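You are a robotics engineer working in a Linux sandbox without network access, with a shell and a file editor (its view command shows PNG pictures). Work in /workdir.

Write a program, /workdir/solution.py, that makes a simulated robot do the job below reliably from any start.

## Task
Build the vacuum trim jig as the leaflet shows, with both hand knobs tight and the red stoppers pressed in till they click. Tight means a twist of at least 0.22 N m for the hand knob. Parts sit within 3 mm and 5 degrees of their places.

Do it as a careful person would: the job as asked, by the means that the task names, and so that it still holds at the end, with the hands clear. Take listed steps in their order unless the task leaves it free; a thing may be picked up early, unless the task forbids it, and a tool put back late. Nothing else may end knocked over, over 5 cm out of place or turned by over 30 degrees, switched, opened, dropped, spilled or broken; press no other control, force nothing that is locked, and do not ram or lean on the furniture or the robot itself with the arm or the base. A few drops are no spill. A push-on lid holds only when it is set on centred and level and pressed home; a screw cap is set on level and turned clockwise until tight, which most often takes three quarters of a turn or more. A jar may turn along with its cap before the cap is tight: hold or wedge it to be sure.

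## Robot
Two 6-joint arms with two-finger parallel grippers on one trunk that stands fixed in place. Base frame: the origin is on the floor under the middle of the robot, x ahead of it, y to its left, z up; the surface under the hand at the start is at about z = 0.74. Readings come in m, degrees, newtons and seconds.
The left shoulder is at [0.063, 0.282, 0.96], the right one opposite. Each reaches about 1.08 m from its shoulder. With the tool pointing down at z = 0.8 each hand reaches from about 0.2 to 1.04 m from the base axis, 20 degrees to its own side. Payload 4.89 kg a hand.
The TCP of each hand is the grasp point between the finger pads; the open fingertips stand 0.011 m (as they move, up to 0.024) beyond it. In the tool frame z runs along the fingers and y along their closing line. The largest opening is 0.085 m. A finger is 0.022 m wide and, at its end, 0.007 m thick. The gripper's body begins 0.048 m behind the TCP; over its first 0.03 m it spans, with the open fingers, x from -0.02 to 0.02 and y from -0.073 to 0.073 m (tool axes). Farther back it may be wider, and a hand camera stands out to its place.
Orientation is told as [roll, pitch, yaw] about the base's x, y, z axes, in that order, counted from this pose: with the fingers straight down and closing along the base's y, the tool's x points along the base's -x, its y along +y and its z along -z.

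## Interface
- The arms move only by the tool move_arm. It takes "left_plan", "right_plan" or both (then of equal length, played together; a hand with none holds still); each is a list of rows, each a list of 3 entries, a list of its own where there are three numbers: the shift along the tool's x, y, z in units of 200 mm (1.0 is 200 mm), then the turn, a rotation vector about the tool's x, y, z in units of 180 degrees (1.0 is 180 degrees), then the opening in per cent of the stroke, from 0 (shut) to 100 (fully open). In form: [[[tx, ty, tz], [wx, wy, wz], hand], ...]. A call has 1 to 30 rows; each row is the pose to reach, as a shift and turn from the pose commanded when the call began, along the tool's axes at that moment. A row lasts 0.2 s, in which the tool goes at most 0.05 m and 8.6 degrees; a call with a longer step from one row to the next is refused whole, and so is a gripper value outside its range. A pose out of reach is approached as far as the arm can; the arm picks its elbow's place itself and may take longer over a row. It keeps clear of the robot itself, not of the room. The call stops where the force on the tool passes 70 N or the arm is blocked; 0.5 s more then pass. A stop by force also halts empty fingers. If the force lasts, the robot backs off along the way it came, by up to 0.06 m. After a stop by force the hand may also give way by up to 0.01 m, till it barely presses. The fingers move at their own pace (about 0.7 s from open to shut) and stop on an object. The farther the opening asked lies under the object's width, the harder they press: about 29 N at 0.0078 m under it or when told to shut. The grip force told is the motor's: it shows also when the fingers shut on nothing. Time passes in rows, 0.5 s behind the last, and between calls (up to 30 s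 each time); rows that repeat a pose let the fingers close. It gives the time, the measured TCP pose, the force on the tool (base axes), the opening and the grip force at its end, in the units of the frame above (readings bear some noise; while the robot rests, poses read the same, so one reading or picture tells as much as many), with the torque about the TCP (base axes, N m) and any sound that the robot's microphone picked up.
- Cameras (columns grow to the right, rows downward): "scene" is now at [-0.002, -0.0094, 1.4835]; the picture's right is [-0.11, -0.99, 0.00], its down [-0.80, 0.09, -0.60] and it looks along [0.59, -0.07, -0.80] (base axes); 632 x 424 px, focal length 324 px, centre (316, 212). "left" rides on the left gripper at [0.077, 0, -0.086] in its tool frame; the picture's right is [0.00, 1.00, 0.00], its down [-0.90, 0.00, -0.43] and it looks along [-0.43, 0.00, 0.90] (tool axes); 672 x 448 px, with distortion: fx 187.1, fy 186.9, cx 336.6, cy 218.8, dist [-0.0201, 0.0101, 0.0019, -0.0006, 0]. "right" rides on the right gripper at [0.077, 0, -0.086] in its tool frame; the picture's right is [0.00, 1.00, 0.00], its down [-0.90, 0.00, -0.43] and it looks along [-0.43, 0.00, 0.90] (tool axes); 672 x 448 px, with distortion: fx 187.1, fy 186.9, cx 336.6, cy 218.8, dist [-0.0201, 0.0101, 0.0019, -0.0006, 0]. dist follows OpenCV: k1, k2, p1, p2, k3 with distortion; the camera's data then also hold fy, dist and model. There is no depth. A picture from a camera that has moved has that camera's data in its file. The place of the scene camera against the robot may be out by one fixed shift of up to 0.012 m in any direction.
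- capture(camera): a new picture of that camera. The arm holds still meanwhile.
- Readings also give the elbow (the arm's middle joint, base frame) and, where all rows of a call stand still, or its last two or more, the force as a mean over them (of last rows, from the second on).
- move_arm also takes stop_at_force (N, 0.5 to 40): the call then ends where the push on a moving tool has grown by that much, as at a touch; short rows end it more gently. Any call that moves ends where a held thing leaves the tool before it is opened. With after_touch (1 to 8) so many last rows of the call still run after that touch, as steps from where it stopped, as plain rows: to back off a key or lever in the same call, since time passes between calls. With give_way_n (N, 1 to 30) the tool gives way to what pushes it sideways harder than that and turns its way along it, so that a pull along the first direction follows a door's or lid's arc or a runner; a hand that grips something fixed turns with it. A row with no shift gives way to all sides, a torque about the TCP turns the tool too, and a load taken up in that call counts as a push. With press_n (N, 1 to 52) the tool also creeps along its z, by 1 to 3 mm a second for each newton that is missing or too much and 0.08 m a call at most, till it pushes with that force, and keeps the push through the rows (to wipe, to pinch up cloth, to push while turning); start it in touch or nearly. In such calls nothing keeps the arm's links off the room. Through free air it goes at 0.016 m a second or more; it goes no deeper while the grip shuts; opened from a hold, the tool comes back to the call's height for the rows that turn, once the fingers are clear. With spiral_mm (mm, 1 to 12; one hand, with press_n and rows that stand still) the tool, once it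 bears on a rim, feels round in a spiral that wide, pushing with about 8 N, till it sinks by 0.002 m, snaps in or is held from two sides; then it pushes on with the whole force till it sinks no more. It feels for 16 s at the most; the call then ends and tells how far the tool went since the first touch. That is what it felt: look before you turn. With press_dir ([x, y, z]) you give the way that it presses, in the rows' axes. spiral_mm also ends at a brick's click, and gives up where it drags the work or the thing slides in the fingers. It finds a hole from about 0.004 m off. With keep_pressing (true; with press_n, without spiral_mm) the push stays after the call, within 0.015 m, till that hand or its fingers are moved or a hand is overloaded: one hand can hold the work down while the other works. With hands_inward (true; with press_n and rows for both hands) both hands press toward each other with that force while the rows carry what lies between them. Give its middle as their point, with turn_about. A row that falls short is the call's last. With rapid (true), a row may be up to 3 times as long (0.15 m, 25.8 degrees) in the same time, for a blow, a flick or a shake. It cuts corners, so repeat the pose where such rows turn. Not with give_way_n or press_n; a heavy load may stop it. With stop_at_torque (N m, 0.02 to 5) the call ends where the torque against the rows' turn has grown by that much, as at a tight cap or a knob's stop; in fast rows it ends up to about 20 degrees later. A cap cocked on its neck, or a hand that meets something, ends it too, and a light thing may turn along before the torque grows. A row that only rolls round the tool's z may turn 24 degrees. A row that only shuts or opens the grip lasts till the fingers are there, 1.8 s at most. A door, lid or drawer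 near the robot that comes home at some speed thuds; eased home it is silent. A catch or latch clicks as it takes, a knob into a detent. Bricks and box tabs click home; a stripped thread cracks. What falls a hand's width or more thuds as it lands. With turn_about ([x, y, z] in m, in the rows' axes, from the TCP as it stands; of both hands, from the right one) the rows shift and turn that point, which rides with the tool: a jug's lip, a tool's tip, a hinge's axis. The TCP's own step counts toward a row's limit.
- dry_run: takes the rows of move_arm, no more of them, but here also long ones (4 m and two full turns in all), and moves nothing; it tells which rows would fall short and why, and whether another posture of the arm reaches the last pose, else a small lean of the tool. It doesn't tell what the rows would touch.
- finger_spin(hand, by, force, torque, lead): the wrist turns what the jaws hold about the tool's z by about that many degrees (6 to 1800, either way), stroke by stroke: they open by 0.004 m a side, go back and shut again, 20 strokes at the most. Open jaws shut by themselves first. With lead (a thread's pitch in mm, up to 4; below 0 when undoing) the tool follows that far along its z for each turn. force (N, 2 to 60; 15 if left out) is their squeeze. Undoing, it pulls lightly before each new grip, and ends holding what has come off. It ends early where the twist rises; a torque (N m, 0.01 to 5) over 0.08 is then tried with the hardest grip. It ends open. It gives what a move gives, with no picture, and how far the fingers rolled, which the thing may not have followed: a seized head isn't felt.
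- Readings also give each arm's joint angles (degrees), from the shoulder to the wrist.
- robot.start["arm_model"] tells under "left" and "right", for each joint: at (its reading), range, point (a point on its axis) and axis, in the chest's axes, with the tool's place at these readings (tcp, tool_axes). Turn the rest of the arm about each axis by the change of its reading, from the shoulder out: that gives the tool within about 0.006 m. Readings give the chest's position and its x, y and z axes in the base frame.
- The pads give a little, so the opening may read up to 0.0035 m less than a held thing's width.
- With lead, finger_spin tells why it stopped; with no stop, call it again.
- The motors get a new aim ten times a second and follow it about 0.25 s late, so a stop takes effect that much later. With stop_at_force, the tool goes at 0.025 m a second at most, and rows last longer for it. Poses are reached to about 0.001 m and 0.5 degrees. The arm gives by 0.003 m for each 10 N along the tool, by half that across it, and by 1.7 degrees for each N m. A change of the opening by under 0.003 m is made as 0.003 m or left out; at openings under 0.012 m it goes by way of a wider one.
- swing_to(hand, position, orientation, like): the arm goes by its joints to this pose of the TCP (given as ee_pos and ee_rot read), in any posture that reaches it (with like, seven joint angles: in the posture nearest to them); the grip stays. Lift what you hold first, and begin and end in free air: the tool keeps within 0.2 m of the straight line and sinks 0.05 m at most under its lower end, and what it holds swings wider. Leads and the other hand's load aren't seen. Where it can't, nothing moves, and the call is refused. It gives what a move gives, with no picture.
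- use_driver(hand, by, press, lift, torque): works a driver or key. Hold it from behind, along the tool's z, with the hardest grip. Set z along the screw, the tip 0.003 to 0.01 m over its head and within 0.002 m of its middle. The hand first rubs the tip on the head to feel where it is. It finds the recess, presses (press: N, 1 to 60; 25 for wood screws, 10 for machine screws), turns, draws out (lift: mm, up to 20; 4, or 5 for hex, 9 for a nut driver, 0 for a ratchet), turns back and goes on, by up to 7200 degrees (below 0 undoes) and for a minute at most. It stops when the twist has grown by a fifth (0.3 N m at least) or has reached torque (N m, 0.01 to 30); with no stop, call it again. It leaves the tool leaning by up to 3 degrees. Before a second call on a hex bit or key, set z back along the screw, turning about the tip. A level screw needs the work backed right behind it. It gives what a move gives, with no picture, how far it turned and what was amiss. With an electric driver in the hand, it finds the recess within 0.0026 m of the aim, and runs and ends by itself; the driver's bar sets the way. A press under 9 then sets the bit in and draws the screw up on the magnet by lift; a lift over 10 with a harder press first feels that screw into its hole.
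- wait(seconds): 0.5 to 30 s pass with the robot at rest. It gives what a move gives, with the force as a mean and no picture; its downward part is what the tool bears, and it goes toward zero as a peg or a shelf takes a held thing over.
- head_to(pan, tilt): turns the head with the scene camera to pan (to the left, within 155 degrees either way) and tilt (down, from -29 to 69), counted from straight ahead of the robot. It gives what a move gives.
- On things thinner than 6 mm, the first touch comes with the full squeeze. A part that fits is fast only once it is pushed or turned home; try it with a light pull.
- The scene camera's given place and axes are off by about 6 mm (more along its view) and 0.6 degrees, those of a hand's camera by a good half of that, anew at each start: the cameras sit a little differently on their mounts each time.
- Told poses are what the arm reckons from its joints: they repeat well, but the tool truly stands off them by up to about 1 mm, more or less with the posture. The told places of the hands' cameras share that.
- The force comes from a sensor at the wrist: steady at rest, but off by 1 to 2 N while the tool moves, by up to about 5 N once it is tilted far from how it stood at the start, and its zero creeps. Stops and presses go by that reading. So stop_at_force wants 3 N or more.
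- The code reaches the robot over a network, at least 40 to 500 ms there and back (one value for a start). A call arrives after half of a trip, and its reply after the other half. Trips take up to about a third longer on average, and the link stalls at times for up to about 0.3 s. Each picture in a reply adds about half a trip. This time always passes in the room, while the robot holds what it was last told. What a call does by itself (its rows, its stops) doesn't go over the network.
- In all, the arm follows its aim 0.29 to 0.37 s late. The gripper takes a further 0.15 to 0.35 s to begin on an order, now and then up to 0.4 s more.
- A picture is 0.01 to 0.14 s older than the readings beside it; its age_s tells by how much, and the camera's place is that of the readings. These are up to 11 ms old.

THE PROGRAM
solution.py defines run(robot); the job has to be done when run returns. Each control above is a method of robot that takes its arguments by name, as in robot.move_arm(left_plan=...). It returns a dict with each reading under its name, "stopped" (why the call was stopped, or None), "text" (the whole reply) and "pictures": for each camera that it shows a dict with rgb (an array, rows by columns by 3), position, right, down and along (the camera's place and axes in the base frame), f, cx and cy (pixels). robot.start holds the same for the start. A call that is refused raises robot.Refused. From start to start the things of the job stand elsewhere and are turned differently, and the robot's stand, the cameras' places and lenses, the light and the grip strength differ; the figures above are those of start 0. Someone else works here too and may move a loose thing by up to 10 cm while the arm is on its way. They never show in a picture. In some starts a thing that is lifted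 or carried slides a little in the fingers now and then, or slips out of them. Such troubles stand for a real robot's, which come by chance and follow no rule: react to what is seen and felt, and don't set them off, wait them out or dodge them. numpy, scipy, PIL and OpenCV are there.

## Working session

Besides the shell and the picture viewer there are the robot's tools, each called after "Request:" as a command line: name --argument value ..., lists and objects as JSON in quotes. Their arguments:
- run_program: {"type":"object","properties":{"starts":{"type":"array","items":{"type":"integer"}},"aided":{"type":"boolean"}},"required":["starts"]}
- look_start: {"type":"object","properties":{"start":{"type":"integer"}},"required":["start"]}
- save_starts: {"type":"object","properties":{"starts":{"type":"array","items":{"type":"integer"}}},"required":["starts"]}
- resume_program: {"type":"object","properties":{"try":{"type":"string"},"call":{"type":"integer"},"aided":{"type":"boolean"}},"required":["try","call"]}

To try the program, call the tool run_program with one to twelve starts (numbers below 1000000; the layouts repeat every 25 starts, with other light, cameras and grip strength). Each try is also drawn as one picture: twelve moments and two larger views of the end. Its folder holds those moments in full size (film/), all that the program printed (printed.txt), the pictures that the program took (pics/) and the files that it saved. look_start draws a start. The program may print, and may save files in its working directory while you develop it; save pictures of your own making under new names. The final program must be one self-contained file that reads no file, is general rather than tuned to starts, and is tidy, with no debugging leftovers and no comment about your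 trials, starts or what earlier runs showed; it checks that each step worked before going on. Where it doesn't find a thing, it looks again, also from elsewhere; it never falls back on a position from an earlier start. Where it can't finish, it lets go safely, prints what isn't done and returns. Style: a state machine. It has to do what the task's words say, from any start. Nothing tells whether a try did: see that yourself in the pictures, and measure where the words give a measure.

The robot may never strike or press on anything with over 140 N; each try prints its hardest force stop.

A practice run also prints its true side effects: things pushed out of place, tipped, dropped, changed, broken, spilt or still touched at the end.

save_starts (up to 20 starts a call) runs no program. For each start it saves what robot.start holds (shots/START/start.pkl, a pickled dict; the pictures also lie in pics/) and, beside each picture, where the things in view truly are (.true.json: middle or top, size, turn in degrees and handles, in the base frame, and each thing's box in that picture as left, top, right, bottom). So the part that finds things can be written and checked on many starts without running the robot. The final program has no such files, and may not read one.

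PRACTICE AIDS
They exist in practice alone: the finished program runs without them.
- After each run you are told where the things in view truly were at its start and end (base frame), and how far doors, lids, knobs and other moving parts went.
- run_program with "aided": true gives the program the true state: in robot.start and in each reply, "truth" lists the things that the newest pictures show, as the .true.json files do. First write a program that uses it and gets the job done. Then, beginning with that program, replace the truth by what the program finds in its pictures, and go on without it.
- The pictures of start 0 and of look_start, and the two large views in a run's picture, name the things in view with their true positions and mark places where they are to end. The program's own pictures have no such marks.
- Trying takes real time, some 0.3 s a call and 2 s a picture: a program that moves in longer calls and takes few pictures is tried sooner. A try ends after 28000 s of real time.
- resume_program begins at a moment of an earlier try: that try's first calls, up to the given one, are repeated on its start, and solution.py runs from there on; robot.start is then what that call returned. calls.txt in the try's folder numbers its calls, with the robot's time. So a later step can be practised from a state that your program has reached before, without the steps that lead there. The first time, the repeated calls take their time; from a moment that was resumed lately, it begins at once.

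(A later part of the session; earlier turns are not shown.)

```bash
cd /workdir; cat src/g_small.py src/gg_fallen.py
```

```text
# ---------------------------------------------------------------- finding small parts

RESTING_TILTS = {'ball': (0, 92), 'bushing': (0, 77, 180), 'stopper': (0, 69, 180), 'dowel': (0, 90),
                 'ring': (0, 90), 'knob': (0, 102, 180)}
SMALL = tuple(RESTING_TILTS)
TWO_ENDED = ('dowel', 'ring')


def novelty(view):
    """Where a picture shows colours, or edges of many directions, that no known thing accounts for."""
    usable = view.open & (view.strange >= 0)
    field = edge_field(cv2.GaussianBlur(view.smooth, (0, 0), 0.6) / view.camera.white, 0.07)
    field *= (cv2.erode(np.uint8(usable & ~view.known_edges.any(2)), np.ones((3, 3), np.uint8)) > 0)[..., None]
    strength = cv2.GaussianBlur(np.linalg.norm(field, axis=2), (0, 0), 5)
    corners = strength - 0.8 * np.linalg.norm(cv2.GaussianBlur(field, (0, 0), 5), axis=2)
    strange = cv2.GaussianBlur(view.strange * usable, (0, 0), 5)
    return corners * (0.5 + strange) + 0.08 * strange ** 2


def loose_spots(views, known, region, count):
    """Points in space where all views agree that something unknown lies."""
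    points = np.array([region.points(0.004, level) for level in (0.008, 0.02, 0.032)])
    ground = top_of([t for t in known if t.kind in ('base', 'nest')], points[0].reshape(-1, 3)) - TABLE
    points += ground.reshape(*points.shape[1:3], 1) * UP
    total, weights = np.zeros(points.shape[:3]), np.zeros(points.shape[:3])
    for view in views:
        seen = np.linalg.norm(points - view.eye, axis=-1) < 0.33
        seen[seen] = view.sees(points[seen], known)
        column, row = np.rint(view.project(points[seen])).astype(int).T
        weight = np.linalg.norm(points[seen] - view.eye, axis=1) ** -3
        total[seen] += weight * np.log(novelty(view)[row, column] + 0.02)
        weights[seen] += weight
    score = np.exp((total + 15 * np.log(0.02)) / (weights + 15)) - 0.04
    return [points[score[:, row, column].argmax(), row, column] for row, column in peaks(score.max(0), count, 3)]


@cache
def attitudes(kind):
    """Rotations that cover all ways in which a small part can lie."""
    count, spins = (200, range(0, 180, 15)) if kind == 'knob' else (420, [0])
    return np.array([R @ turn('z', spin) for R in evenly_turned(count) for spin in spins
                     if R[2, 2] > -0.01 or kind not in TWO_ENDED])


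class Patch:
    """The part of a view round a point, as a camera aimed at that point would show it, at 1 mm a pixel."""

    BODY, SHIFT = 28, 22

    def __init__(self, view, centre, others):
        self.sight = centre - view.eye
        self.distance = np.linalg.norm(self.sight)
        self.axes = aligning(UP, unit(self.sight))
        self.zoom = view.focal[0] / self.distance * MM / 3
        steps = np.arange(-self.BODY - self.SHIFT, self.BODY + self.SHIFT + 1) * MM
        points = grid(pose(centre, self.axes), steps, steps, 0)
        pixels = view.project(points)
        self.image, self.strange = view.sample(pixels), np.maximum(read(view.strange, pixels), 0)
        self.shine = read(view.shine, pixels)
        known = read(view.known_edges, pixels, cv2.INTER_NEAREST)
        fresh = ramp((known * unit(read(edge_field(view.smooth, 1), pixels))).sum(-1), 0.85, 0.4)
        self.edges = edge_field(self.image, 0.04) * fresh[..., None]
        nearer = points + (view.eye - points) * 0.02 / self.distance
        self.seen = view.sees(nearer.reshape(-1, 3), [t for t in others if t.kind in SMALL or t.middle[2] > centre[2]])
        self.seen = self.seen.reshape(points.shape[:2])

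    def amount(self, colour):
        """The area in square mm that has this colour, near the middle."""
        core = slice(self.SHIFT + 10, -self.SHIFT - 10)
        return (likeness(colour, self.image) * self.strange * self.seen)[core, core].sum()

    def cells(self, offsets):
        local = offsets @ self.axes
        xy = local[..., :2] * self.distance / (self.distance + local[..., 2:])
        column, row = np.moveaxis(np.clip(np.rint(xy / MM), -self.BODY, self.BODY).astype(int) + self.BODY, -1, 0)
        return row * (2 * self.BODY + 1) + column

    def scores(self, shape, rotations, offsets):
        """The evidence for a shape in each of the rotations, with its middle at each of the offsets."""
        side = 2 * self.BODY + 1
        colours = sorted(set(shape.colours) - {None})
        layers = np.dstack([self.edges, np.ones(self.seen.shape), self.shine]
                           + [worth_of(c, self.image, self.strange) for c in colours]) * self.seen[..., None]
        layers = cv2.GaussianBlur(np.float32(layers), (0, 0), 0.8)
        windows = np.lib.stride_tricks.sliding_window_view(layers, (side, side), (0, 1))[::2, ::2]
        eyes = shape.middle - self.sight @ rotations
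        points, along, length = shape.outline(eyes)
        along = (along @ rotations.transpose(0, 2, 1) @ self.axes)[..., :2]
        length = length * np.linalg.norm(along, axis=-1) / MM * self.zoom
        edge_cells = self.cells((points - shape.middle) @ rotations.transpose(0, 2, 1))
        face_cells = self.cells((shape.faces[:, :3] - shape.middle) @ rotations.transpose(0, 2, 1))
        face_layer = 4 + np.array([colours.index(c) if c else 0 for c in shape.colours])
        direction, areas = doubled(along), shape.showing(eyes) / MM ** 2 * self.zoom ** 2
        values = np.c_[length * direction[..., 0], length * direction[..., 1], -0.2 * length,
                       GLOSS * shape.gleam(eyes, rotations[:, 2], areas), areas]
        cells = np.c_[edge_cells, edge_cells + side ** 2, edge_cells + 2 * side ** 2,
                      face_cells + 3 * side ** 2, face_cells + face_layer * side ** 2]
        used = values != 0
        templates = sparse.csr_matrix((np.float32(values[used]), cells[used], np.r_[0, np.cumsum(used.sum(1))]),
                                      (len(rotations), layers.shape[2] * side ** 2))
        scores = templates @ np.ascontiguousarray(windows.reshape(len(windows) ** 2, -1).T)
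        shifts = np.clip(np.rint((offsets @ self.axes)[:, :2] / MM / 2 + self.SHIFT / 2), 0, self.SHIFT).astype(int)
        return scores[:, shifts[:, 1] * (self.SHIFT + 1) + shifts[:, 0]]


def views_of(views, point, count, others):
    """The nearest views that see a point, from sides as different as may be."""
    around = point + np.r_[np.eye(3), -np.eye(3)[:2]] * 0.008
    worth = {view: view.sees(around, others).mean() ** 2 / np.linalg.norm(point - view.eye) ** 2 for view in views}
    chosen = []
    while len(chosen) < count and worth and max(worth.values()) > 0:
        best = max(worth, key=worth.get)
        chosen.append(best)
        worth = {view: value * ramp(angle_between(view.eye - point, best.eye - point), -5, 25)
                 for view, value in worth.items() if view is not best}
    return chosen


def top_of(things, points):
    """The height of the highest of the things, or of the bench, at these points."""
    top = np.full(len(points), TABLE)
    for thing in things:
        near = np.flatnonzero(np.linalg.norm((points - thing.middle)[:, :2], axis=1) < thing.shape.radius)
        back = inverse(thing.pose)
        above = apply(back, np.c_[points[near, :2], np.full(len(near), 2.0)])
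        for solid in thing.shape.solids if len(near) else ():
            enter, leave = crossing(solid, above, -back[:3, 2])
            top[near] = np.maximum(top[near], np.where(enter < leave, 2.0003 - enter, 0))
    return top


def unlikeliness(thing, others):
    """What speaks against a pose of a small part: that it floats, or sinks into something, or is a rare one."""
    tilt = angle_between(thing.pose[:3, 2], UP)
    if thing.corners[:, 2].max() < top_of(others, thing.middle[None])[0] + 0.006:
        return np.inf
    room = clearance(thing.shape.hull, thing.pose[None], others).min() / MM
    sunk = (TABLE - thing.corners[:, 2].min()) / MM if tilt < 3 else -room
    rare = 8 * (3 < tilt < 177) + 14 * (thing.kind == 'ring' and 20 < tilt < 160) + 20 * (thing.kind == 'ball' and tilt > 110)
    return rare + 4 * max(room - 1.2, 0) + 4 * max(sunk - 2, 0)


class Guess:
    """A small part at a pose, with what the pictures and its support say for it."""

    def __init__(self, views, thing, others):
        self.thing, self.rating = thing, Rating(views, thing, others)
        self.worth = self.rating.evidence - unlikeliness(thing, others)


def rest_on(thing, others):
    """Lets a part down onto what is just under it, or lifts it out of that; tells whether there is such a thing."""
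    lifts = np.arange(-4, 4.1, 0.25) * MM
    free = clearance(thing.shape.hull, np.array([shifted(thing.pose, z * UP) for z in lifts]), others).min(0) > -1e-4
    if free[0] or not free[-1]:
        return False
    thing.pose = shifted(thing.pose, lifts[free][0] * UP)
    return True


def settled(views, thing, others):
    """Refines a small part; where it lies about as such parts come to rest, it is taken to lie just so."""
    refine(views, [thing], FREE, NEAR, others)
    if thing.kind in TWO_ENDED and thing.pose[2, 2] < 0:
        thing.pose = thing.pose @ pose(2 * thing.shape.middle, turn('x', 180))
    R = thing.pose[:3, :3]
    bearing = np.degrees(np.arctan2(R[1, 2], R[0, 2])) + 90
    if thing.kind != 'knob':
        thing.pose[:3, :3] = turn('z', bearing) @ turn('x', angle_between(R[:, 2], UP))
    free = Guess(views, thing, others)
    for tilt in RESTING_TILTS[thing.kind]:
        rest = turn('z', bearing if 0 < tilt < 180 else yaw_of(R)) @ turn('x', tilt)
        off = min(gap(pose(R=R), pose(R=rest @ turn('z', spin)))[1] for spin in (0, 180))
        if (off if thing.kind == 'knob' else angle_between(R[:, 2], rest[:, 2])) < (30 if tilt % 180 == 0 else 12):
            resting = Thing(thing.kind, pose(thing.middle - rest @ thing.shape.middle, rest))
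            refine(views, [resting], spread(0.005, (0.001, 0.001, 10)), NEAR, others)
            if rest_on(resting, others):
                refine(views, [resting], spread((0.005, 0.005, 0.0004), (0.001, 0.001, 10)), NEAR[1:], others)
            guess = Guess(views, resting, others)
            if guess.worth > free.worth - 0.04 * free.rating.length:
                return guess
    return free


def identify(views, spot, kinds, others):
    """Guesses at the small part near a spot: the best for each of the kinds that its colour allows."""
    views = views_of(views, spot, 4, others)
    patches = [Patch(view, spot, others) for view in views]
    if len(patches) < 2:
        return []
    steps = np.arange(-14, 15, 2) * MM
    offsets = np.array(list(product(steps, steps, np.arange(-26, 15, 2) * MM)))
    ground = top_of(others, grid(pose(spot), 2 * steps, 2 * steps, 0).reshape(-1, 3)).max()
    guesses = []
    for kind in kinds:
        shape, rotations = SHAPES[kind], attitudes(kind)
        colour, least = {'stopper': ('red', 50), 'bushing': ('brass', 80), 'knob': ('black', 120)}.get(kind, ('grey', 25))
        if np.mean([patch.amount(colour) for patch in patches]) < least:
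            continue
        scores = np.concatenate([sum(patch.scores(shape, rotations[k:k + 420], offsets) for patch in patches)
                                 for k in range(0, len(rotations), 420)])
        foot = (rotations[:, 2] @ (shape.corners - shape.middle).T).min(1)[:, None] + spot[2] + offsets[:, 2]
        scores[(foot < TABLE - 0.003) | (foot > ground + 0.004)] = -np.inf
        best, place = scores.max(1), scores.argmax(1)
        tilts = np.degrees(np.arccos(rotations[:, 2, 2]))
        bands = [np.flatnonzero((tilts >= low) & (tilts < high)) for low, high in pairwise((0, 1, 58, 95, 135, 181))]
        starts = [band[best[band].argmax()] for band in bands if len(band)]
        tries = [settled(views, Thing(kind, pose(spot + offsets[place[k]] - rotations[k] @ shape.middle, rotations[k])),
                         others) for k in starts if best[k] > max(0.5 * best.max(), 0)]
        guesses += sorted(tries, key=lambda guess: -guess.worth)[:1]
    return guesses


def find_small(views, wanted, known, region):
    """The wanted small parts, a kind for each, as far as the views show them."""
    found, wanted = [], list(wanted)

    def accept(guesses, least):
        for guess in sorted(guesses, key=lambda guess: -guess.worth):
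            thing = guess.thing
            if (guess.worth > least and thing.kind in wanted and region.widened(0.012).holds(thing.middle)
                    and not any(t.touches(thing.middle, 0.003) for t in found)):
                found.append(thing)
                wanted.remove(thing.kind)

    for least in (24, 10):
        if wanted:
            fresh, guesses = [view.discounting(known + found) for view in views], []
            for spot in loose_spots(fresh, known + found, region, len(wanted) + 5):
                if wanted and not any(thing.touches(spot, 0.004) for thing in found):
                    guesses += identify(fresh, spot, sorted(set(wanted)), known + found)
                    accept(guesses, 70 if {'bushing', 'knob', 'ring', 'stopper'} & set(wanted) else 35)
            accept(guesses, least)
    return found


def has_gone(views, thing, others):
    """Whether the views show that a thing is no longer at its place; one that was only nudged is followed."""
    views = views_of(views, thing.middle, 3, others) if thing.kind in SMALL else nearest_views(views, thing, 3)
    if not views:
        return False
    nudged = Thing(thing.kind, thing.pose)
    refine(views, [nudged], NUDGED, NEAR, others)
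    rating = Rating(views, nudged, others)
    if rating.length > 20 and rating.edges > 0.55:
        thing.pose = nudged.pose
    return rating.length > 20 and (rating.edges < 0.38 or rating.colour < 0.35)


# ---------------------------------------------------------------- finding large parts that have fallen

FLIPS = [pose(R=np.diag(signs)) for signs in ((1, 1, 1), (-1, -1, 1), (1, -1, -1), (-1, 1, -1))]
SIDES_DOWN = Rotation.from_euler('xy', [(0, 0)] * 3 + [(90, 0), (-90, 0), (0, 90), (0, -90), (180, 0)], degrees=True)


class Clues:
    """What a view shows of unknown parts of a colour, for rating very many poses at once."""

    def __init__(self, view, colour):
        rgb = view.smooth / view.camera.white
        alike, edges = np.float32(likeness(colour, rgb)), edge_field(rgb, 0.05)
        fresh = ramp((view.known_edges * unit(edges)).sum(-1), 0.85, 0.4) * ndimage.maximum_filter(alike, 5)
        worth = 0.5 * alike * np.maximum(view.strange, 0) - 0.4 * (1 - alike)
        self.view = view
        self.layers = np.float32(np.dstack([edges * fresh[..., None], np.ones(alike.shape), worth]) * view.open[..., None])

    def at(self, points, blur):
        return read(cv2.GaussianBlur(self.layers, (0, 0), blur), self.view.project(points))

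    def scores(self, shape, poses, blur):
        """The evidence for a shape at each of the poses, in mm of its edges."""
        eyes = inverse(poses)[:, :3] @ np.r_[self.view.eye, 1]
        points, along, length = shape.outline(eyes)
        points, ahead, faces = (p @ poses[:, :3, :3].transpose(0, 2, 1) + poses[:, None, :3, 3]
                                for p in (points, points + along * MM, shape.faces[:, :3]))
        found, direction = self.at(points, blur), doubled(self.view.project(ahead) - self.view.project(points))
        edges = (found[..., :2] * direction).sum(-1) * blur ** 0.7 - 0.2 * found[..., 2]
        return (length / MM * edges).sum(1) + (shape.showing(eyes) / MM ** 2 * self.at(faces, blur)[..., 3]).sum(1) / 6


def tumbled_poses(views, kind, region, others):
    """The likeliest poses of a large part that may lie in any way: of many at random, the best are varied and kept."""
    random, shape, count = np.random.default_rng(len(others)), SHAPES[kind].sketch(50), 6000
    clues = [Clues(view, Counter(shape.colours).most_common(1)[0][0]) for view in views]
    corners, extent = shape.corners - shape.middle, np.ptp(shape.corners, axis=0)

    def rated(middles, turns, blur):
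        poses = np.tile(np.eye(4), (len(middles), 1, 1))
        poses[:, :3, :3] = turns.as_matrix()
        middles[:, 2] = np.maximum(middles[:, 2], TABLE - (poses[:, 2, :3] @ corners.T).min(1))
        poses[:, :3, 3] = middles - turns.apply(shape.middle)
        return poses, sum(clue.scores(shape, poses, blur) for clue in clues)

    spots = np.array([region.points(0.008, level).reshape(-1, 3) for level in (0.01, 0.03, 0.05)])
    spots += (top_of(others, spots[0]) - TABLE)[:, None] * UP
    chance = np.exp(12 * np.mean([clue.at(spots, 5)[..., 3] for clue in clues], 0)).ravel()
    middles = random.choice(spots.reshape(-1, 3), count, p=chance / chance.sum())
    middles[::2, 2] = TABLE
    turns = (Rotation.from_rotvec(random.uniform(0, 2 * np.pi, (count, 1)) * UP)
             * Rotation.from_rotvec(random.normal(size=(count, 3)) * random.uniform(0, 0.4, (count, 1)))
             * SIDES_DOWN[random.integers(3 if kind in ('rack', 'gasket', 'nest') else 7, size=count)])
    poses, scores = rated(middles, turns, 4)
    for kept, step in zip(np.geomspace(70, 5, 14).astype(int), np.geomspace(0.01, 0.001, 14)):
        brood = 1500 // kept
        parents = np.repeat(poses[np.argsort(-scores)[:kept]], brood, 0)
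        noise = step * random.standard_t(2, (len(parents), 6)) * (random.random((len(parents), 6)) < 0.5)
        noise[::brood] = 0
        turns = Rotation.from_matrix(parents[:, :3, :3])
        poses, scores = rated(parents[:, :3, 3] + turns.apply(shape.middle + noise[:, :3] * np.sqrt(extent / 0.06)),
                              turns * Rotation.from_rotvec(2.5 * noise[:, 3:] / np.sqrt(extent @ extent - extent ** 2)),
                              max(step / 0.0025, 1))
        best = np.arange(kept) * brood + scores.reshape(kept, brood).argmax(1)
        poses, scores = poses[best], scores[best]
    return list(poses)


def way_round(views, first, kinds, last, others):
    """The part, of any of the kinds and any way round in the place of a first guess, that the views bear out best.

    Of ways round that look alike, it takes the one nearest to how the part lay last. Gives the evidence and the part.
    """
    guesses, middle = [], first.shape.middle * (0, 0, 1)
    for kind, flip in product(kinds, FLIPS):
        thing = Thing(kind, first.pose @ pose(middle) @ flip @ pose(-middle))
        alike = np.trace(last.get(kind, np.eye(4))[:3, :3].T @ thing.pose[:3, :3])
        guesses.append((Rating(views, thing, others).evidence + 2 * alike, thing))
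    return max(guesses, key=lambda guess: guess[0])


def fallen_part(views, kinds, starts, last, others):
    """The part that the views bear out best near one of the poses, or None; it rests on something and lies in nothing."""
    guesses = []
    for T in starts:
        first = Thing(kinds[0], T)
        refine(views, [first], FREE, NEAR, others)
        room = clearance(first.shape.hull, first.pose[None], others).min()
        if Rating(views, first, others).borne_out and room < 0.014 and (room > -0.008 or kinds[0] in ('gasket', 'nest')):
            guesses.append(way_round(views, first, kinds, last, others))
    _, thing = max(guesses, key=lambda guess: guess[0], default=(0, None))
    if thing:
        refine(views, [thing], FREE, NEAR[1:], others)
    return thing


def find_fallen(views, wanted, known, region, last):
    """The wanted large parts, a kind for each, as far as close views show them, however they lie."""
    found = []
    for kinds, foot, level in LARGE:
        mine = [kind for kind in wanted if kind in kinds]
        while mine:
            others, names = known + found, sorted(set(mine))
            fresh = [view.discounting(others) for view in views]
            starts = flat_candidates(views, names[0], pose(foot * MM * UP), level * MM, region, 1, others)
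            starts += [last[kind] for kind in names if kind in last] + tumbled_poses(fresh, names[0], region, others)
            thing = fallen_part(fresh, names, starts, last, others)
            if not thing:
                break
            found.append(thing)
            mine.remove(thing.kind)
    return found
```

```bash
cd /workdir; grep -vE "==|play|route|settle|over |entered|home |held |hold |base seen|host" runs/040_start103/log.txt | cut -c1-200 | head -230
```

```text
   0.0 began Sat Dec 26 17:24:28 2026
  24.0 mount [-2.81  0.69 -1.48] base [848.74 -67.15 740.  ] 48.11053791215685 0.8159521177860568
  63.6 mount [-1.26 -0.61 -5.96] base [848.09 -67.9  740.01] 47.83340864215313 0.8491639134435494
  86.7 found rack [  -9.14 -217.13   12.5 ] tilt 0
  86.7 found long wall [-295.76  -57.36   31.5 ] tilt 0
  86.7 found long wall [-226.21    0.56   31.5 ] tilt 0
  86.7 found nest [ 430.01 -162.97   14.01] tilt 0
  86.7 found gasket [-421.82  -38.78   16.  ] tilt 0
  86.7 found crown [ 224.56 -213.48   11.  ] tilt 0
  86.7 found baffle [ 317.46 -101.11   27.5 ] tilt 0
  86.7 found hose wall [358.41  75.11  27.5 ] tilt 0
  86.7 found plain wall [264.    74.97  27.5 ] tilt 0
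  86.7 found bushing [ -17.51 -140.39   12.14] tilt 0
  86.7 found stopper [ -90.13 -115.49   10.32] tilt 180
  86.7 found bushing [215.47   1.76  12.21] tilt 0
  86.7 found stopper [ 114.76 -139.02   10.46] tilt 0
  86.7 found ring [-137.68 -237.22   24.19] tilt 0
  86.7 found ring [-322.77  -44.54    4.98] tilt 0
  86.7 found dowel [-235.05 -262.64   17.2 ] tilt 0
  86.7 found knob [  77.58 -258.37   30.19] tilt 98
  86.7 found knob [ -25.52 -246.86   29.13] tilt 87
  86.7 found ball [-305.99 -253.79   20.06] tilt 0
  86.7 found dowel [-150.25 -120.76   17.06] tilt 0
  86.7 found ball [-222.2  -222.81   20.17] tilt 0
  86.7 missing []
 126.6 inspect ball moved 0.7 0.0 tilt 0 ball 43/0.61
 126.6 plan ball left cost 2.0 tilts 15 15 w 0.016 seat [-153.  -66.   11.] drop 0.006
 138.2 fetch ball moved 0.9 0.0 edges 0.53 colour 1.00 len 37
 142.8 gripped 15.7 for 16.0 35.9
 148.0 SLID? 0.53 -> 0.55 (np.float64(0.005144700962578891), np.float64(2.8194581766424793))
 154.6 SLID? 0.50 -> 0.51 (np.float64(0.0006650676960583679), np.float64(1.150983196889774))
 154.6 height 12.6
 154.6 RETRY ball
 157.1 SLID? 0.48 -> 0.52 (np.float64(0.0028852782604630238), np.float64(1.958731664315439))
 162.2 SLID? 0.50 -> 0.50 (np.float64(0.0006396431193565087), np.float64(0.9247474867179938))
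 162.2 height 12.3
 162.2 RETRY ball
 164.8 SLID? 0.48 -> 0.49 (np.float64(0.005224064578676029), np.float64(1.679054015914791))
 173.9 SLID? 0.50 -> 0.50 (np.float64(0.00048465285038724675), np.float64(0.7988270319573761))
 173.9 height 12.7
 173.9 RETRY ball
 176.3 SLID? 0.53 -> 0.55 (np.float64(0.005264487155584831), np.float64(8.968263160050066))
 182.7 SLID? 0.50 -> 0.50 (np.float64(0.0005201801964744134), np.float64(0.8401737044266))
 182.7 height 6.6
 185.5 SEATED ball [-0.26 -0.05  0.08] [ 0.08  0.01 -0.  ] level [-0.23 -0.08  0.01] edges 0.45 colour 0.69
 193.1 inspect ball moved 0.8 0.0 tilt 0 ball 40/0.59 ball 41/0.58 dowel 13/0.30 ring -6/0.28
 193.1 plan ball left cost 2.6 tilts 30 30 w 0.016 seat [153. -66.  11.] drop 0.006
 197.8 fetch ball moved 0.2 0.0 edges 0.55 colour 1.00 len 46
 202.2 gripped 15.7 for 16.0 35.9
 206.2 SLID? 0.51 -> 0.51 (np.float64(0.002029256765834025), np.float64(3.4706797603980504))
 212.8 SLID? 0.53 -> 0.52 (np.float64(0.00037110800794376846), np.float64(0.09263198846169486))
 212.8 height 6.9
 215.8 SEATED ball [-0.24  0.1   0.27] [ 0.11  0.08 -0.  ] level [-0.18 -0.12  0.01] edges 0.54 colour 0.62
 222.3 inspect bushing moved 0.6 0.0 tilt 0 bushing 135/0.80
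 222.3 plan bushing left cost 0.7 tilts 0 0 w 0.024 seat [-153.    66.     9.5] drop 0.003
 228.0 fetch bushing moved 0.2 0.0 edges 0.80 colour 0.88 len 46
 232.6 gripped 22.9 for 24.0 35.7
 242.5 height 3.5
 244.6 SEATED bushing [-0.16  0.07  0.2 ] [-0.02  0.01 -0.  ] level [-0.12 -0.01  0.01] edges 0.82 colour 0.92
 251.3 inspect bushing moved 0.9 0.0 tilt 0 bushing 130/0.72
 251.3 plan bushing left cost 1.3 tilts 15 15 w 0.024 seat [153.   66.    9.5] drop 0.006
 254.7 fetch bushing moved 0.4 0.0 edges 0.78 colour 0.91 len 55
 259.2 gripped 23.2 for 24.0 35.6
 268.9 height 7.2
 270.8 SEATED bushing [ 0.01 -0.19  0.12] [0.04 0.06 0.  ] level [ 0.06 -0.26  0.02] edges 0.86 colour 0.92
 270.8 plan long wall left cost 2.6 tilts 20 20 w 0.016 seat [ 0. 52. 17.] drop 0.002
 272.8 fetch long wall moved 0.7 0.1 edges 0.78 colour 0.96 len 161
 276.9 gripped 16.0 for 16.0 36.0
 278.9 LOST long wall
 281.7 search [-217.5    -4.51   15.  ]
 301.1 found long wall [-229.76  -16.34   31.77] tilt 0
 301.1 missing []
 301.1 plan long wall left cost 2.0 tilts 20 20 w 0.016 seat [ 0. 52. 17.] drop 0.002
 310.6 fetch long wall moved 0.4 0.1 edges 0.79 colour 0.96 len 159
 315.2 gripped 16.0 for 16.0 36.2
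 330.4 height 2.0
 332.3 SEATED long wall [ 0.17 -0.82  0.09] [-0.49 -0.7   0.11] level [0.1  0.11 0.04] edges 0.72 colour 0.99
 332.3 plan long wall left cost 2.8 tilts 20 20 w 0.016 seat ASIDE 0 drop 0.002
 335.0 fetch long wall moved 0.6 0.1 edges 0.83 colour 1.00 len 128
 339.4 gripped 16.0 for 16.0 35.1
 339.4 SETBACK 1 the long wall had to be put down too often
 348.2 aside long wall foot -0.0 [ 0.3 -0.3  0.1]
 349.9 search [ 299.99 -205.5    15.  ]
 360.2 put down long wall (np.float64(0.0004021919876442886), np.float64(0.21971909217496918)) edges 0.71
 360.2 missing []
 360.2 plan long wall right cost 0.4 tilts 0 0 w 0.016 seat [  0. -52.  17.] drop 0.002
 368.6 fetch long wall moved 0.7 0.3 edges 0.91 colour 0.99 len 175
 372.9 gripped 16.0 for 16.0 35.8
 387.9 height 2.5
 389.7 SEATED long wall [-0.01  0.15  0.4 ] [-0.18 -0.17  0.06] level [-0.12  0.39  0.06] edges 0.85 colour 1.00
 389.7 plan hose wall left cost 1.2 tilts 20 20 w 0.015 seat [115.   0.  25.] drop 0.0
 400.8 fetch hose wall moved 1.0 0.2 edges 0.70 colour 0.97 len 106
 405.1 gripped 14.8 for 15.0 36.0
 420.2 height 0.8
 422.2 SEATED hose wall [-0.14  0.33  0.13] [-0.12  0.43  0.13] level [ 0.19 -0.06 -0.  ] edges 0.72 colour 0.93
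 422.2 plan baffle right cost 0.3 tilts 0 0 w 0.015 seat [ 0.  0. 25.] drop 0.0
 430.7 fetch baffle moved 0.9 0.1 edges 0.85 colour 1.00 len 86
 435.2 gripped 14.8 for 15.0 36.1
 446.1 height 1.4
 448.2 SEATED baffle [ 0.12  0.62 -0.24] [ 0.38  0.58 -0.12] level [ 0.21 -0.1   0.01] edges 0.94 colour 1.00
 448.2 plan plain wall right cost 1.0 tilts 10 10 w 0.015 seat [-115.    0.   25.] drop 0.0
 451.0 fetch plain wall moved 0.5 0.3 edges 0.89 colour 1.00 len 80
 455.6 gripped 14.8 for 15.0 36.4
 457.8 LOST plain wall
 461.2 search [211.45  43.64  15.  ]
 480.2 found plain wall [248.54  88.78   7.08] tilt 91
 480.2 missing []
 480.2 plan plain wall right cost 16.4 tilts 30 60 w 0.055 seat ASIDE 90 drop 0.0
 491.0 fetch plain wall moved 1.0 0.4 edges 0.76 colour 1.00 len 116
 496.2 gripped 54.7 for 55.0 35.6
 496.2 SETBACK 2 the plain wall had to be put down too often
 503.1 aside plain wall foot -1.0 [ 1.4 -2.7  0.3]
 504.8 search [359.61  94.86  15.  ]
 516.4 put down plain wall (np.float64(7.956793872566256e-05), np.float64(0.451534588084798)) edges 0.62
 516.4 missing []
 516.4 plan plain wall right cost 2.7 tilts 50 40 w 0.015 seat [-115.    0.   25.] drop 0.0
 519.2 fetch plain wall moved 1.5 0.2 edges 0.74 colour 1.00 len 89
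 523.6 gripped 14.8 for 15.0 35.8
 536.8 LOST plain wall
 540.5 search [116.21   0.35  40.  ]
 555.0 missing ['plain wall']
 555.0 SETBACK 6 no plain wall was found
 665.1 missing ['plain wall']
 665.1 search [412. 215.  15.]
 693.5 missing ['plain wall']
 693.5 search [372. 203.  15.]
 704.2 missing ['plain wall']
 704.2 search [532. 223.  15.]
 715.5 missing ['plain wall']
 715.5 search [472. 215.  15.]
 740.4 missing ['plain wall']
 740.4 search [-84.  -1.  40.]
 771.3 missing ['plain wall']
 771.3 search [-128.   79.   40.]
 782.9 missing ['plain wall']
 782.9 search [-12. -61.  40.]
 805.2 missing ['plain wall']
 805.2 SETBACK 9 no plain wall was found
 891.0 missing ['plain wall']
 891.0 search [420. 223.  15.]
 906.0 found plain wall [229.21  42.81  47.84] tilt 61
 906.0 missing []
 906.0 plan plain wall right cost 15.7 tilts 40 50 w 0.055 seat ASIDE 90 drop 0.0
 917.2 fetch plain wall moved 0.1 0.1 edges 0.02 colour 0.00 len 106
 917.2 SETBACK 10 the plain wall is not where it was
 917.2 LOST plain wall
 917.2 search [229.13  42.83  15.  ]
 931.2 missing ['plain wall']
 931.2 SETBACK 13 no plain wall was found
1041.3 missing ['plain wall']
1041.3 search [436. 215.  15.]
1056.8 missing ['plain wall']
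1056.8 search [372. 203.  15.]
1069.9 missing ['plain wall']
1069.9 search [476. 215.  15.]
1079.9 missing ['plain wall']
1079.9 search [-32. -61.  40.]
1100.0 missing ['plain wall']
1100.0 search [-84.  -1.  40.]
1122.0 missing ['plain wall']
1122.0 search [240. 231.  15.]
1153.0 missing ['plain wall']
1153.0 search [-12. -61.  40.]
1170.6 missing ['plain wall']
1170.6 search [ 20. -61.  40.]
1192.2 missing ['plain wall']
1192.2 search [-128.   79.   40.]
1208.8 missing ['plain wall']
1208.8 search [132. -29.  40.]
1229.6 found plain wall [115.54   0.13  75.88] tilt 37
1229.6 missing []
1229.6 plan plain wall right cost 1.0 tilts 17 20 w 0.015 seat [-115.    0.   25.] drop 0.0
1236.5 fetch plain wall moved 1.3 1.0 edges 0.77 colour 1.00 len 55
1241.1 gripped 15.1 for 15.0 36.1
1251.4 RETRY plain wall
1261.2 SLID? 0.22 -> 0.62 (np.float64(0.005478942173297554), np.float64(18.62493201978221))
1261.2 height 22.2
1263.9 SEATED plain wall [ 0.41 -0.06 -0.03] [-0.18 -0.01  0.03] level [ 0.47 -0.01 -0.  ] edges 0.38 colour 1.00
1265.9 SEATED plain wall [-0.69 -0.01  0.04] [ 0.1  -0.42 -1.11] level [-0.54  0.03 -0.01] edges 0.57 colour 1.00
1265.9 plan gasket left cost 15.6 tilts 30 30 w 0.016 seat ASIDE 0 drop 0.01
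1275.9 fetch gasket moved 0.6 0.0 edges 0.76 colour 1.00 len 412
1280.1 gripped 16.0 for 16.0 35.8
1280.1 SETBACK 1 the gasket had to be put down too often
1286.2 aside gasket foot 6.3 [ 1.  -0.4 -0.7]
1287.9 search [-381.65 -225.15   15.  ]
1296.1 put down gasket (np.float64(0.00021544591063952836), np.float64(0.28418296180845104)) edges 0.77
1296.1 missing []
1296.1 plan gasket left cost 3.3 tilts 0 0 w 0.016 seat [ 0.  0. 80.] drop 0.004
1299.2 fetch gasket moved 0.2 0.1 edges 0.75 colour 1.00 len 408
1303.7 gripped 16.0 for 16.0 35.8
1306.6 LOST gasket
1310.1 search [-230.34 -135.5    15.  ]
1321.4 LOST ring
1321.4 LOST dowel
1321.4 found gasket [-259.88 -129.03   19.  ] tilt 1
1321.4 missing ['ring', 'dowel']
1321.4 search [-322.82  -43.99   15.  ]
1343.2 found ring [-322.82  -44.37    5.12] tilt 0
1343.2 missing ['dowel']
1343.2 search [-150.06 -120.49   15.  ]
1365.5 missing ['dowel']
1365.5 plan gasket left cost 0.9 tilts 1 0 w 0.016 seat [ 0.  0. 80.] drop 0.004
1371.5 fetch gasket moved 0.6 0.1 edges 0.73 colour 1.00 len 406
1375.9 gripped 16.0 for 16.0 35.6
1379.6 UPSET the jig is not where it was
1379.6 SETBACK 3 the jig is not where it was
1383.2 SETBACK 4 the gasket had to be put down too often
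1389.5 aside gasket foot 14.1 [ 1.3 -1.3  2.1]
1391.1 search [  0.15 -51.76  95.04]
1403.2 missing ['dowel']
1403.2 search [-260.3  -129.68   15.  ]
1418.5 LOST gasket
1418.5 LOST ring
1418.5 found gasket [-259.59 -129.92   19.23] tilt 1
1418.5 found ring [-323.3   -43.95    5.06] tilt 0
1418.5 missing ['dowel']
1418.5 search [-260.3  -129.68   15.  ]
1438.7 missing ['dowel']
1438.7 search [-322.82  -44.37   15.  ]
1457.2 missing ['dowel']
1457.2 plan gasket left cost 0.9 tilts 1 0 w 0.016 seat [ 0.  0. 80.] drop 0.004
1463.3 fetch gasket moved 0.9 0.0 edges 0.74 colour 1.00 len 406
1467.7 gripped 16.0 for 16.0 35.9
1471.4 UPSET the jig is not where it was
1471.4 SETBACK 5 the jig is not where it was
1475.0 SETBACK 6 the gasket had to be put down too often
1481.2 aside gasket foot 14.2 [0.3 0.6 2.1]
1482.9 search [  1.41 -49.57  95.04]
1492.3 missing ['dowel']
1492.3 search [-259.52 -130.59   15.  ]
```

```bash
cd /workdir; awk '$1+0>=1236 && $1+0<=1268' runs/040_start103/log.txt | cut -c1-220; ls runs/040_start103 | head -100; cat tools/see.py
```

```text
1236.5    play r 13 {'rapid': True} off [-0.26  0.22 -0.49] F [-1.7 -1.6  0. ] w 29.2  
1236.5 fetch plain wall moved 1.3 1.0 edges 0.77 colour 1.00 len 55
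1239.6    play r 11 {'stop_at_force': 6} off [-0.29  0.03 -0.4 ] F [-1.1 -0.6  0.7] w 29.2  
1241.1    play r 1 {} off [-0.29 -0.07 -0.3 ] F [-0.9 -0.9  0.7] w 15.1  
1241.1 gripped 15.1 for 15.0 36.1
1241.1 == carry call 623 real 2038 cpu 191 mem 648 plain wall
1241.1   route 0.913 room 7.0 [ 17.53   0.75   0.89 -10.41 -17.17 -58.11]
1243.4    play r 8 {'rapid': True} off [-0.49  0.46 -0.07] F [-0.4  0.8  0.3] w 14.8  
1243.4 == aim call 624 real 2043 cpu 191 mem 648 plain wall
1243.4 held 0.71
1243.4 hold [1.45 0.1  0.28] [0.2  1.06 0.2 ]
1243.4 base seen [ 0.14 -0.06 -0.1 ] [ 0.03 -0.    0.02] length 993 edges 0.75
1243.4   host long wall [ 0.15 -0.13] edges 0.85
1243.4   host long wall [-0.21 -0.17] edges 0.74
1244.6    play r 1 {'rapid': True} off [-0.89  0.72 -0.15] F [-0.3  0.9  0.3] w 14.8  
1244.6    settle 1 1.39
1245.9    play r 3 {} off [ 0.56 -0.47  0.4 ] F [-0.1  1.   0.4] w 14.8  
1245.9    settle 2 1.15
1247.2    play r 3 {} off [ 0.87 -0.93  0.  ] F [-0.5  1.1  0.9] w 14.8  
1247.2    settle 3 1.00
1248.4    play r 3 {} off [ 1.22 -0.95  0.5 ] F [-0.3  0.9  0.2] w 14.8  
1248.4    settle 4 1.00
1249.7    play r 3 {} off [ 0.71 -0.61  0.1 ] F [-0.6  1.2  0.4] w 14.8  
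1249.7    settle 5 0.09
1249.7 == insert call 630 real 2057 cpu 191 mem 648 plain wall
1249.7 over part off [-0.01  0.08 56.92] [   0.4     0.1  -179.95] F [-0.6  1.2  0.4] T [-0.12 -0.04 -0.01]
1251.4    play r 5 {'stop_at_force': 4} off [ 0.91 -0.41  2.61] F [-1.4  1.2  4. ] w 14.8  
1251.4 entered part off [ 0.23 -0.4  53.65] [ -0.4    0.68 179.95] F [-1.4  1.2  4. ] T [-0.29 -0.16 -0.07]
1251.4 == withdraw call 631 real 2061 cpu 191 mem 648 plain wall
1251.4 RETRY plain wall
1252.7    play r 3 {'rapid': True} off [ 0.61 -0.41 -0.34] F [-0.1  0.3  0.1] w 14.8  
1252.7 == aim call 632 real 2064 cpu 191 mem 648 plain wall
1252.7 held 0.82
1252.7 hold [-0.28  0.03  0.24] [ 0.02 -0.08  0.02]
1252.7 base seen [0.1  0.02 0.06] [ 0.05  0.01 -0.07] length 986 edges 0.77
1252.7   host long wall [ 0.13 -0.24] edges 0.87
1252.7   host long wall [-0.12 -0.41] edges 0.77
1253.9    play r 1 {'rapid': True} off [ 0.84 -0.31  0.31] F [-0.8  0.7  0.4] w 14.8  
1253.9    settle 1 1.02
1255.2    play r 3 {} off [ 0.94 -0.26  0.41] F [-0.6  0.6 -0.1] w 14.8  
1255.2    settle 2 0.13
1255.2 == insert call 635 real 2070 cpu 191 mem 648 plain wall
1255.2 over part off [ 0.11 -0.04 57.42] [   0.38   -0.02 -179.99] F [-0.6  0.6 -0.1] T [-0.04 -0.05  0.01]
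1257.0    play r 5 {'stop_at_force': 4} off [ 1.14 -0.56  2.47] F [0.  0.4 1.5] w 14.8 stopped in row 5 (right hand): FORCE 
1257.0 entered part off [ 0.03 -0.86 53.25] [   0.39   -0.8  -179.98] F [0.  0.4 1.5] T [ 0.02  0.05 -0.02]
1261.2    play r 18 {'stop_at_force': 8} off [-1.1   0.2   8.01] F [0.  0.5 1.2] w 14.8 stopped in row 18 (right hand): FORCE 
1261.2 home part off [-0.84  0.46  7.36] [  -0.06   -0.17 -179.99] F [0.  0.5 1.2] T [ 0.01 -0.04  0.02]
1261.2 held 0.22
1261.2 SLID? 0.22 -> 0.62 (np.float64(0.005478942173297554), np.float64(18.62493201978221))
1261.2 hold [ 5.39  0.01 -0.97] [-0.01 18.62  0.  ]
1261.2 height 22.2
1261.2 == release call 638 real 2089 cpu 192 mem 648 plain wall
1263.9    play r 3 {'rapid': True} off [ 0.15 -0.05 -1.  ] F [-0.7  1.2  0.4] w 30.1  
1263.9 == verify call 639 real 2095 cpu 192 mem 648 plain wall
1263.9 base seen [0.09 0.35 0.73] [ 0.   -0.04  0.09] length 962 edges 0.48
1263.9 SEATED plain wall [ 0.41 -0.06 -0.03] [-0.18 -0.01  0.03] level [ 0.47 -0.01 -0.  ] edges 0.38 colour 1.00
1263.9   route 0.883 room 7.0 [  8.85   0.76   0.87   0.    -0.   -57.55]
1265.9    play r 4 {'rapid': True} off [ 0.4  -0.58  0.62] F [-0.7 -0.3  0.7] w 30.1  
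1265.9 base seen [-0.15 -0.39  0.48] [-0.05 -0.02 -0.03] length 866 edges 0.46
1265.9 SEATED plain wall [-0.69 -0.01  0.04] [ 0.1  -0.42 -1.11] level [-0.54  0.03 -0.01] edges 0.57 colour 1.00
1265.9 == choose call 642 real 2100 cpu 192 mem 648 plain wall
1265.9 == plan call 642 real 2100 cpu 192 mem 648 gasket
1265.9 plan gasket left cost 15.6 tilts 30 30 w 0.016 seat ASIDE 0 drop 0.01
1265.9 == fetch call 642 real 2101 cpu 193 mem 648 gasket
1265.9   route 1.050 room 7.0 [-95.     0.3    1.05  -0.    -0.     0.  ]
calls.txt
film
film.png
log.txt
pics
printed.txt
see_0066_survey.pkl
see_0070_inspect.pkl
see_0073_fetch.pkl
see_0077_hold.pkl
see_0082_hold.pkl
see_0084_hold.pkl
see_0088_hold.pkl
see_0090_hold.pkl
see_0097_hold.pkl
see_0099_hold.pkl
see_0104_hold.pkl
see_0106_seated.pkl
see_0110_inspect.pkl
see_0112_fetch.pkl
see_0116_hold.pkl
see_0121_hold.pkl
see_0123_seated.pkl
see_0127_inspect.pkl
see_0129_fetch.pkl
see_0133_hold.pkl
see_0139_hold.pkl
see_0141_seated.pkl
see_0145_inspect.pkl
see_0147_fetch.pkl
see_0151_hold.pkl
see_0156_hold.pkl
see_0158_seated.pkl
see_0160_fetch.pkl
see_0173_survey.pkl
see_0175_fetch.pkl
see_0179_hold.pkl
see_0189_hold.pkl
see_0191_seated.pkl
see_0193_fetch.pkl
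see_0197_hold.pkl
see_0205_survey.pkl
see_0208_fetch.pkl
see_0212_hold.pkl
see_0221_hold.pkl
see_0223_seated.pkl
see_0226_fetch.pkl
see_0230_hold.pkl
see_0236_hold.pkl
see_0238_seated.pkl
see_0241_fetch.pkl
see_0245_hold.pkl
see_0249_hold.pkl
see_0251_seated.pkl
see_0253_fetch.pkl
see_0266_survey.pkl
see_0268_fetch.pkl
see_0272_hold.pkl
see_0280_survey.pkl
see_0282_fetch.pkl
see_0286_hold.pkl
see_0302_survey.pkl
see_0362_survey.pkl
see_0371_survey.pkl
see_0377_survey.pkl
see_0383_survey.pkl
see_0391_survey.pkl
see_0401_survey.pkl
see_0407_survey.pkl
see_0415_survey.pkl
see_0466_survey.pkl
see_0473_survey.pkl
see_0475_fetch.pkl
see_0483_survey.pkl
see_0543_survey.pkl
see_0550_survey.pkl
see_0556_survey.pkl
see_0562_survey.pkl
see_0570_survey.pkl
see_0579_survey.pkl
see_0588_survey.pkl
see_0596_survey.pkl
see_0604_survey.pkl
see_0611_survey.pkl
see_0619_survey.pkl
see_0621_fetch.pkl
see_0625_hold.pkl
see_0633_hold.pkl
see_0638_hold.pkl
see_0640_seated.pkl
see_0642_seated.pkl
see_0645_fetch.pkl
see_0649_hold.pkl
see_0657_survey.pkl
see_0659_fetch.pkl
see_0670_survey.pkl
see_0677_survey.pkl
see_0686_survey.pkl
see_0688_fetch.pkl
see_0692_hold.pkl
from lib import *
import os
os.chdir('/tmp'); exec(open('/workdir/src/y_dev.py').read().split('SAVE_AT =')[0].replace("open('log.txt', 'w')","None"))
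Thing.__module__='x'
# usage: see.py run pattern [crop mm] [cols] [scale]
run=sys.argv[1]; files=[f for p in sys.argv[2].split(',') for f in sorted(glob.glob('/workdir/runs/%s*/see_%s*.pkl'%(run,p)))]
crop=eval(sys.argv[3]) if len(sys.argv)>3 else None; cols=int(sys.argv[4]) if len(sys.argv)>4 else 2; scale=float(sys.argv[5]) if len(sys.argv)>5 else 1
ims=[]
for f in files:
    views,things=undump(f)
    for v in views[:6]:
        ims.append(label(draw(v,things if os.environ.get('RAW') is None else [],scale,crop),os.path.basename(f)[4:-4]))
sheet(ims,cols); print(len(ims))
```

```bash
cd /workdir; awk '$1+0>=523 && $1+0<=541' runs/040_start103/log.txt | cut -c1-220; cat src/f_find.py
```

```text
 523.6    play r 1 {} off [ 0.33 -0.17 -1.11] F [1.  1.2 0.8] w 14.8  
 523.6 gripped 14.8 for 15.0 35.8
 523.6 == carry call 284 real 901 cpu 98 mem 648 plain wall
 523.6   route 0.899 room 7.0 [  1.44   0.73   0.89  31.23  26.38 -36.23]
 527.5    play r 16 {'rapid': True} off [ 0.06  0.23 -1.6 ] F [-1.  -2.8 -0.3] w 14.8  
 527.5 == aim call 285 real 909 cpu 98 mem 648 plain wall
 527.5 held 0.61
 527.5 hold [2.39 0.03 0.27] [0.11 1.   0.24]
 527.5 base seen [-0.82  0.69 -0.46] [0.01 0.02 0.13] length 692 edges 0.70
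 527.5   host long wall [ 0.21 -0.21] edges 0.81
 527.5   host long wall [ 0.2  -0.04] edges 0.72
 528.6    play r 1 {'rapid': True} off [ 0.06 -0.77  1.13] F [-1.8 -2.3  4.4] w 14.8  
 528.6    settle 1 0.94
 529.9    play r 3 {} off [0.85 0.22 0.  ] F [-0.7 -1.8  2.2] w 14.8  
 529.9    settle 2 1.17
 531.2    play r 3 {} off [ 0.09 -0.22 -2.6 ] F [-0.7 -2.7 -1. ] w 14.8  
 531.2    settle 3 0.78
 532.5    play r 3 {} off [ 0.36  0.2  -1.3 ] F [-1.1 -1.7 -0.7] w 14.8  
 532.5    settle 4 0.52
 533.8    play r 3 {} off [ 0.52  0.53 -1.8 ] F [-1.7 -2.4 -0.5] w 14.8  
 533.8    settle 5 0.64
 535.1    play r 3 {} off [ 0.66 -0.1  -1.6 ] F [-0.6 -2.7 -0.7] w 14.8  
 535.1    settle 6 0.39
 535.1 == insert call 292 real 930 cpu 98 mem 648 plain wall
 535.1 over part off [ 0.19 -0.3  56.59] [ -0.24  -0.47 179.92] F [-0.6 -2.7 -0.7] T [ 0.35 -0.06 -0.22]
 536.8    play r 4 {'stop_at_force': 4} off [ 0.76 -0.5  -0.63] F [-0.8 -2.6 -0.2] w 0.0 stopped in row 4 (right hand): the held thing left the tool 
 536.8 UPSET stopped in row 4 (right hand): the held thing left the tool; the commanded pose is now the measured one
 536.8 SETBACK 3 stopped in row 4 (right hand): the held thing left the tool; the commanded pose is now the measured one
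 536.8 == recover call 293 real 935 cpu 98 mem 648 plain wall
 536.8 LOST plain wall
 540.5    play r 13 {'rapid': True} off [ 0.01  0.32 -0.2 ] F [-1.1 -2.5 -0.6] w 5.9  
 540.5 == choose call 294 real 940 cpu 98 mem 648 plain wall
 540.5 == search call 294 real 940 cpu 98 mem 648 plain wall
 540.5 search [116.21   0.35  40.  ]
 540.5   route 0.926 room 7.0 [  9.87   0.7    0.89 -23.99   0.66 -88.51]


# ---------------------------------------------------------------- finding large parts

def grid(frame, xs, ys, z):
    return apply(frame, np.stack([*np.meshgrid(xs, ys), np.full((len(ys), len(xs)), z)], -1))


class Region:
    """A rectangle of the bench, in the frame of a pose on its top."""

    def __init__(self, frame, x_range, y_range):
        self.frame, self.x_range, self.y_range = frame, x_range, y_range

    def widened(self, margin):
        return Region(self.frame, *(np.add(bounds, (-margin, margin)) for bounds in (self.x_range, self.y_range)))

    def holds(self, point):
        x, y, _ = apply(inverse(self.frame), point)
        return self.x_range[0] < x < self.x_range[1] and self.y_range[0] < y < self.y_range[1]

    def points(self, pitch, z=0.0):
        return grid(self.frame, np.arange(*self.x_range, pitch), np.arange(*self.y_range, pitch), z)


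def peaks(score, count, apart):
    """Rows and columns of the highest local maxima."""
    top = (score == ndimage.maximum_filter(score, 2 * apart + 1)) & (score > 0)
    return np.argwhere(top)[np.argsort(-score[top])[:count]]


def flat_candidates(views, kind, rest, level, region, count, others):
    """Poses where a part's face at a level over the bench shows alike in all views; rest is how it lies."""
    pitch, shape = 0.003, SHAPES[kind]
    edges, faces = apply(rest, shape.edges[:, :3]), apply(rest, shape.faces[:, :3])
    on_edge = np.abs(edges[:, 2] - level) < MM
    on_face = (np.abs(faces[:, 2] - level) < MM) & (shape.faces[:, 3:6] @ rest[2, :3] > 0.9) & shape.colours.astype(bool)
    names, counts = np.unique(shape.colours[on_face], return_counts=True)
    colour = names[counts.argmax()]
    on_face &= shape.colours == colour
    points = region.points(pitch, level)
    field, weights = np.zeros(points.shape, np.float32), np.zeros(points.shape[:2], np.float32)
    for view in views:
        steep = unit(view.eye - points)[..., 2]
        pixels = view.project(points)
        weight = view.shows(pixels) * ramp(steep, 0.3, 1) ** 2
        image = view.sample(pixels)
        field += weight[..., None] * np.dstack([edge_field(image, 0.08), likeness(colour, image) - 0.7])
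        weights += weight
    field /= weights[..., None] + 0.02
    half = int(np.linalg.norm(edges[on_edge, :2], axis=1).max() / pitch) + 3
    field = np.pad(field, ((half, half), (half, half), (0, 0)))
    best, best_yaw = np.full(weights.shape, -np.inf), np.zeros(weights.shape)
    for yaw in np.arange(0, 180, min(75 / half, 5)):
        R = turn('z', yaw)
        template = np.zeros((2 * half + 1, 2 * half + 1, 3), np.float32)
        column, row = np.rint((edges[on_edge] @ R.T)[:, :2] / pitch + half).astype(int).T
        along = (shape.edges[on_edge, 3:6] @ (R @ rest[:3, :3]).T)[:, :2]
        share = shape.edges[on_edge, 6:] / shape.edges[on_edge, 6].sum()
        np.add.at(template[..., :2], (row, column), doubled(along) * share)
        column, row = np.rint((faces[on_face] @ R.T)[:, :2] / pitch + half).astype(int).T
        np.add.at(template[..., 2], (row, column), 0.7 / on_face.sum())
        score = cv2.matchTemplate(field, cv2.GaussianBlur(template, (0, 0), 0.6), cv2.TM_CCORR)
        best_yaw[score > best] = yaw
        best = np.maximum(best, score)
    for thing in others:
        best[thing.shape.hides(apply(inverse(thing.pose), points - (level - 0.01) * UP), np.array([0, 0, 1.0]))] = -1
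    return [pose(points[row, column] - level * UP, region.frame[:3, :3] @ turn('z', best_yaw[row, column])) @ rest
            for row, column in peaks(best, count, 6)]


def nearest_views(views, thing, count):
    """The views that show most of a thing."""
    points = apply(thing.pose, thing.shape.edges[::4, :3])
    worth = [(view.sees(points) / np.linalg.norm(points - view.eye, axis=1) ** 2).sum() for view in views]
    return [views[k] for k in np.argsort(worth)[::-1][:count]]


def find_flat(views, kinds, rest, level, region, count, others):
    """Rated guesses at parts of one outline, of any of these kinds and turned either way, the best first."""
    guesses = []
    for T in flat_candidates(views, kinds[0], rest, level, region, count, others):
        first = Thing(kinds[0], T)
        mine = nearest_views(views, first, 6)
        refine(mine, [first], FLAT, (4, 2.5, 1.8), others)
        for kind in kinds:
            for flip in (0, 180):
                thing = Thing(kind, twisted(first.pose, np.r_[0, 0, 0, 0, 0, np.radians(flip)], first.middle))
                refine(mine, [thing], FLAT, (1.8, 1.4), others)
                guesses.append((Rating(mine, thing, others), thing))
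    return sorted(guesses, key=lambda guess: -guess[0].evidence)


LARGE = ((['rack'], 0, 19), (['long wall'], 0, 63), (['nest'], 0, 12), (['gasket'], 14, 18), (['crown'], 0, 22),
         (['plain wall', 'baffle', 'hose wall'], 0, 55))    # kinds of one outline, height of their foot and of their top face


def find_large(views, wanted, known, region):
    """The wanted large parts, a kind for each, as far as the views show them."""
    found = []
    for kinds, foot, level in LARGE:
        mine = [kind for kind in wanted if kind in kinds]
        places = []
        for rating, thing in find_flat(views, sorted(set(mine)), pose((0, 0, foot * MM)), level * MM, region,
                                       len(mine) + 2, known + found) if mine else ():
            if rating.borne_out:
                place = next((p for p in places if any(t.touches(thing.middle, 0.004) or gap(t.pose, thing.pose)[0] < 0.012
                                                       for _, t in p.values())), None)
                if place is None:
                    places.append(place := {})
                place.setdefault(thing.kind, (rating.evidence + 1e4, thing))
        worth = np.array([[place.get(kind, [0])[0] for kind in mine] for place in places]).reshape(len(places), len(mine))
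        found += [places[row][mine[column]][1] for row, column in zip(*linear_sum_assignment(-worth)) if worth[row, column]]
    return found


def find_leaflet(view, bench):
    """The leaflet's stand behind the base, as the pose whose page is brightest against what lies round it."""
    rim = SHAPES['leaflet'].edges[::4, :3]
    page = SHAPES['leaflet'].edges[:, :3].mean(0)
    best, light = bench @ pose((0, 0.3, 0)), np.log(ndimage.grey_closing(view.smooth.min(2), 7) + 10)
    for step, counts in ((0.02, (14, 6, 4)), (0.008, (4, 4, 3)), (0.003, (4, 4, 3))):
        poses = np.array([best @ flat_pose(x * step, y * step, 0, yaw * step * 250)
                          for x, y, yaw in product(*(range(-n, n + 1) for n in counts))])
        inside, outside = (np.einsum('hij,nj->hni', poses[:, :3, :3], page + (1 + k * (3 * step + 0.015)) * (rim - page))
                           + poses[:, None, :3, 3] for k in (-1, 1))
        within, without = view.project(inside), view.project(outside)
        whiter = np.clip(read(light, within) - read(light, without), -0.3, 0.3)
        best = poses[(whiter * view.shows(within) * view.shows(without)).sum(1).argmax()]
    return Thing('leaflet', best)
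```

```bash
cd /workdir/tools; export OMP_NUM_THREADS=1 OPENBLAS_NUM_THREADS=1; python see.py 040_start103 0286,0302,0621,0625 None 3 0.8
```

```text
   0.0 began Sat Dec 26 18:33:29 2026
6
```

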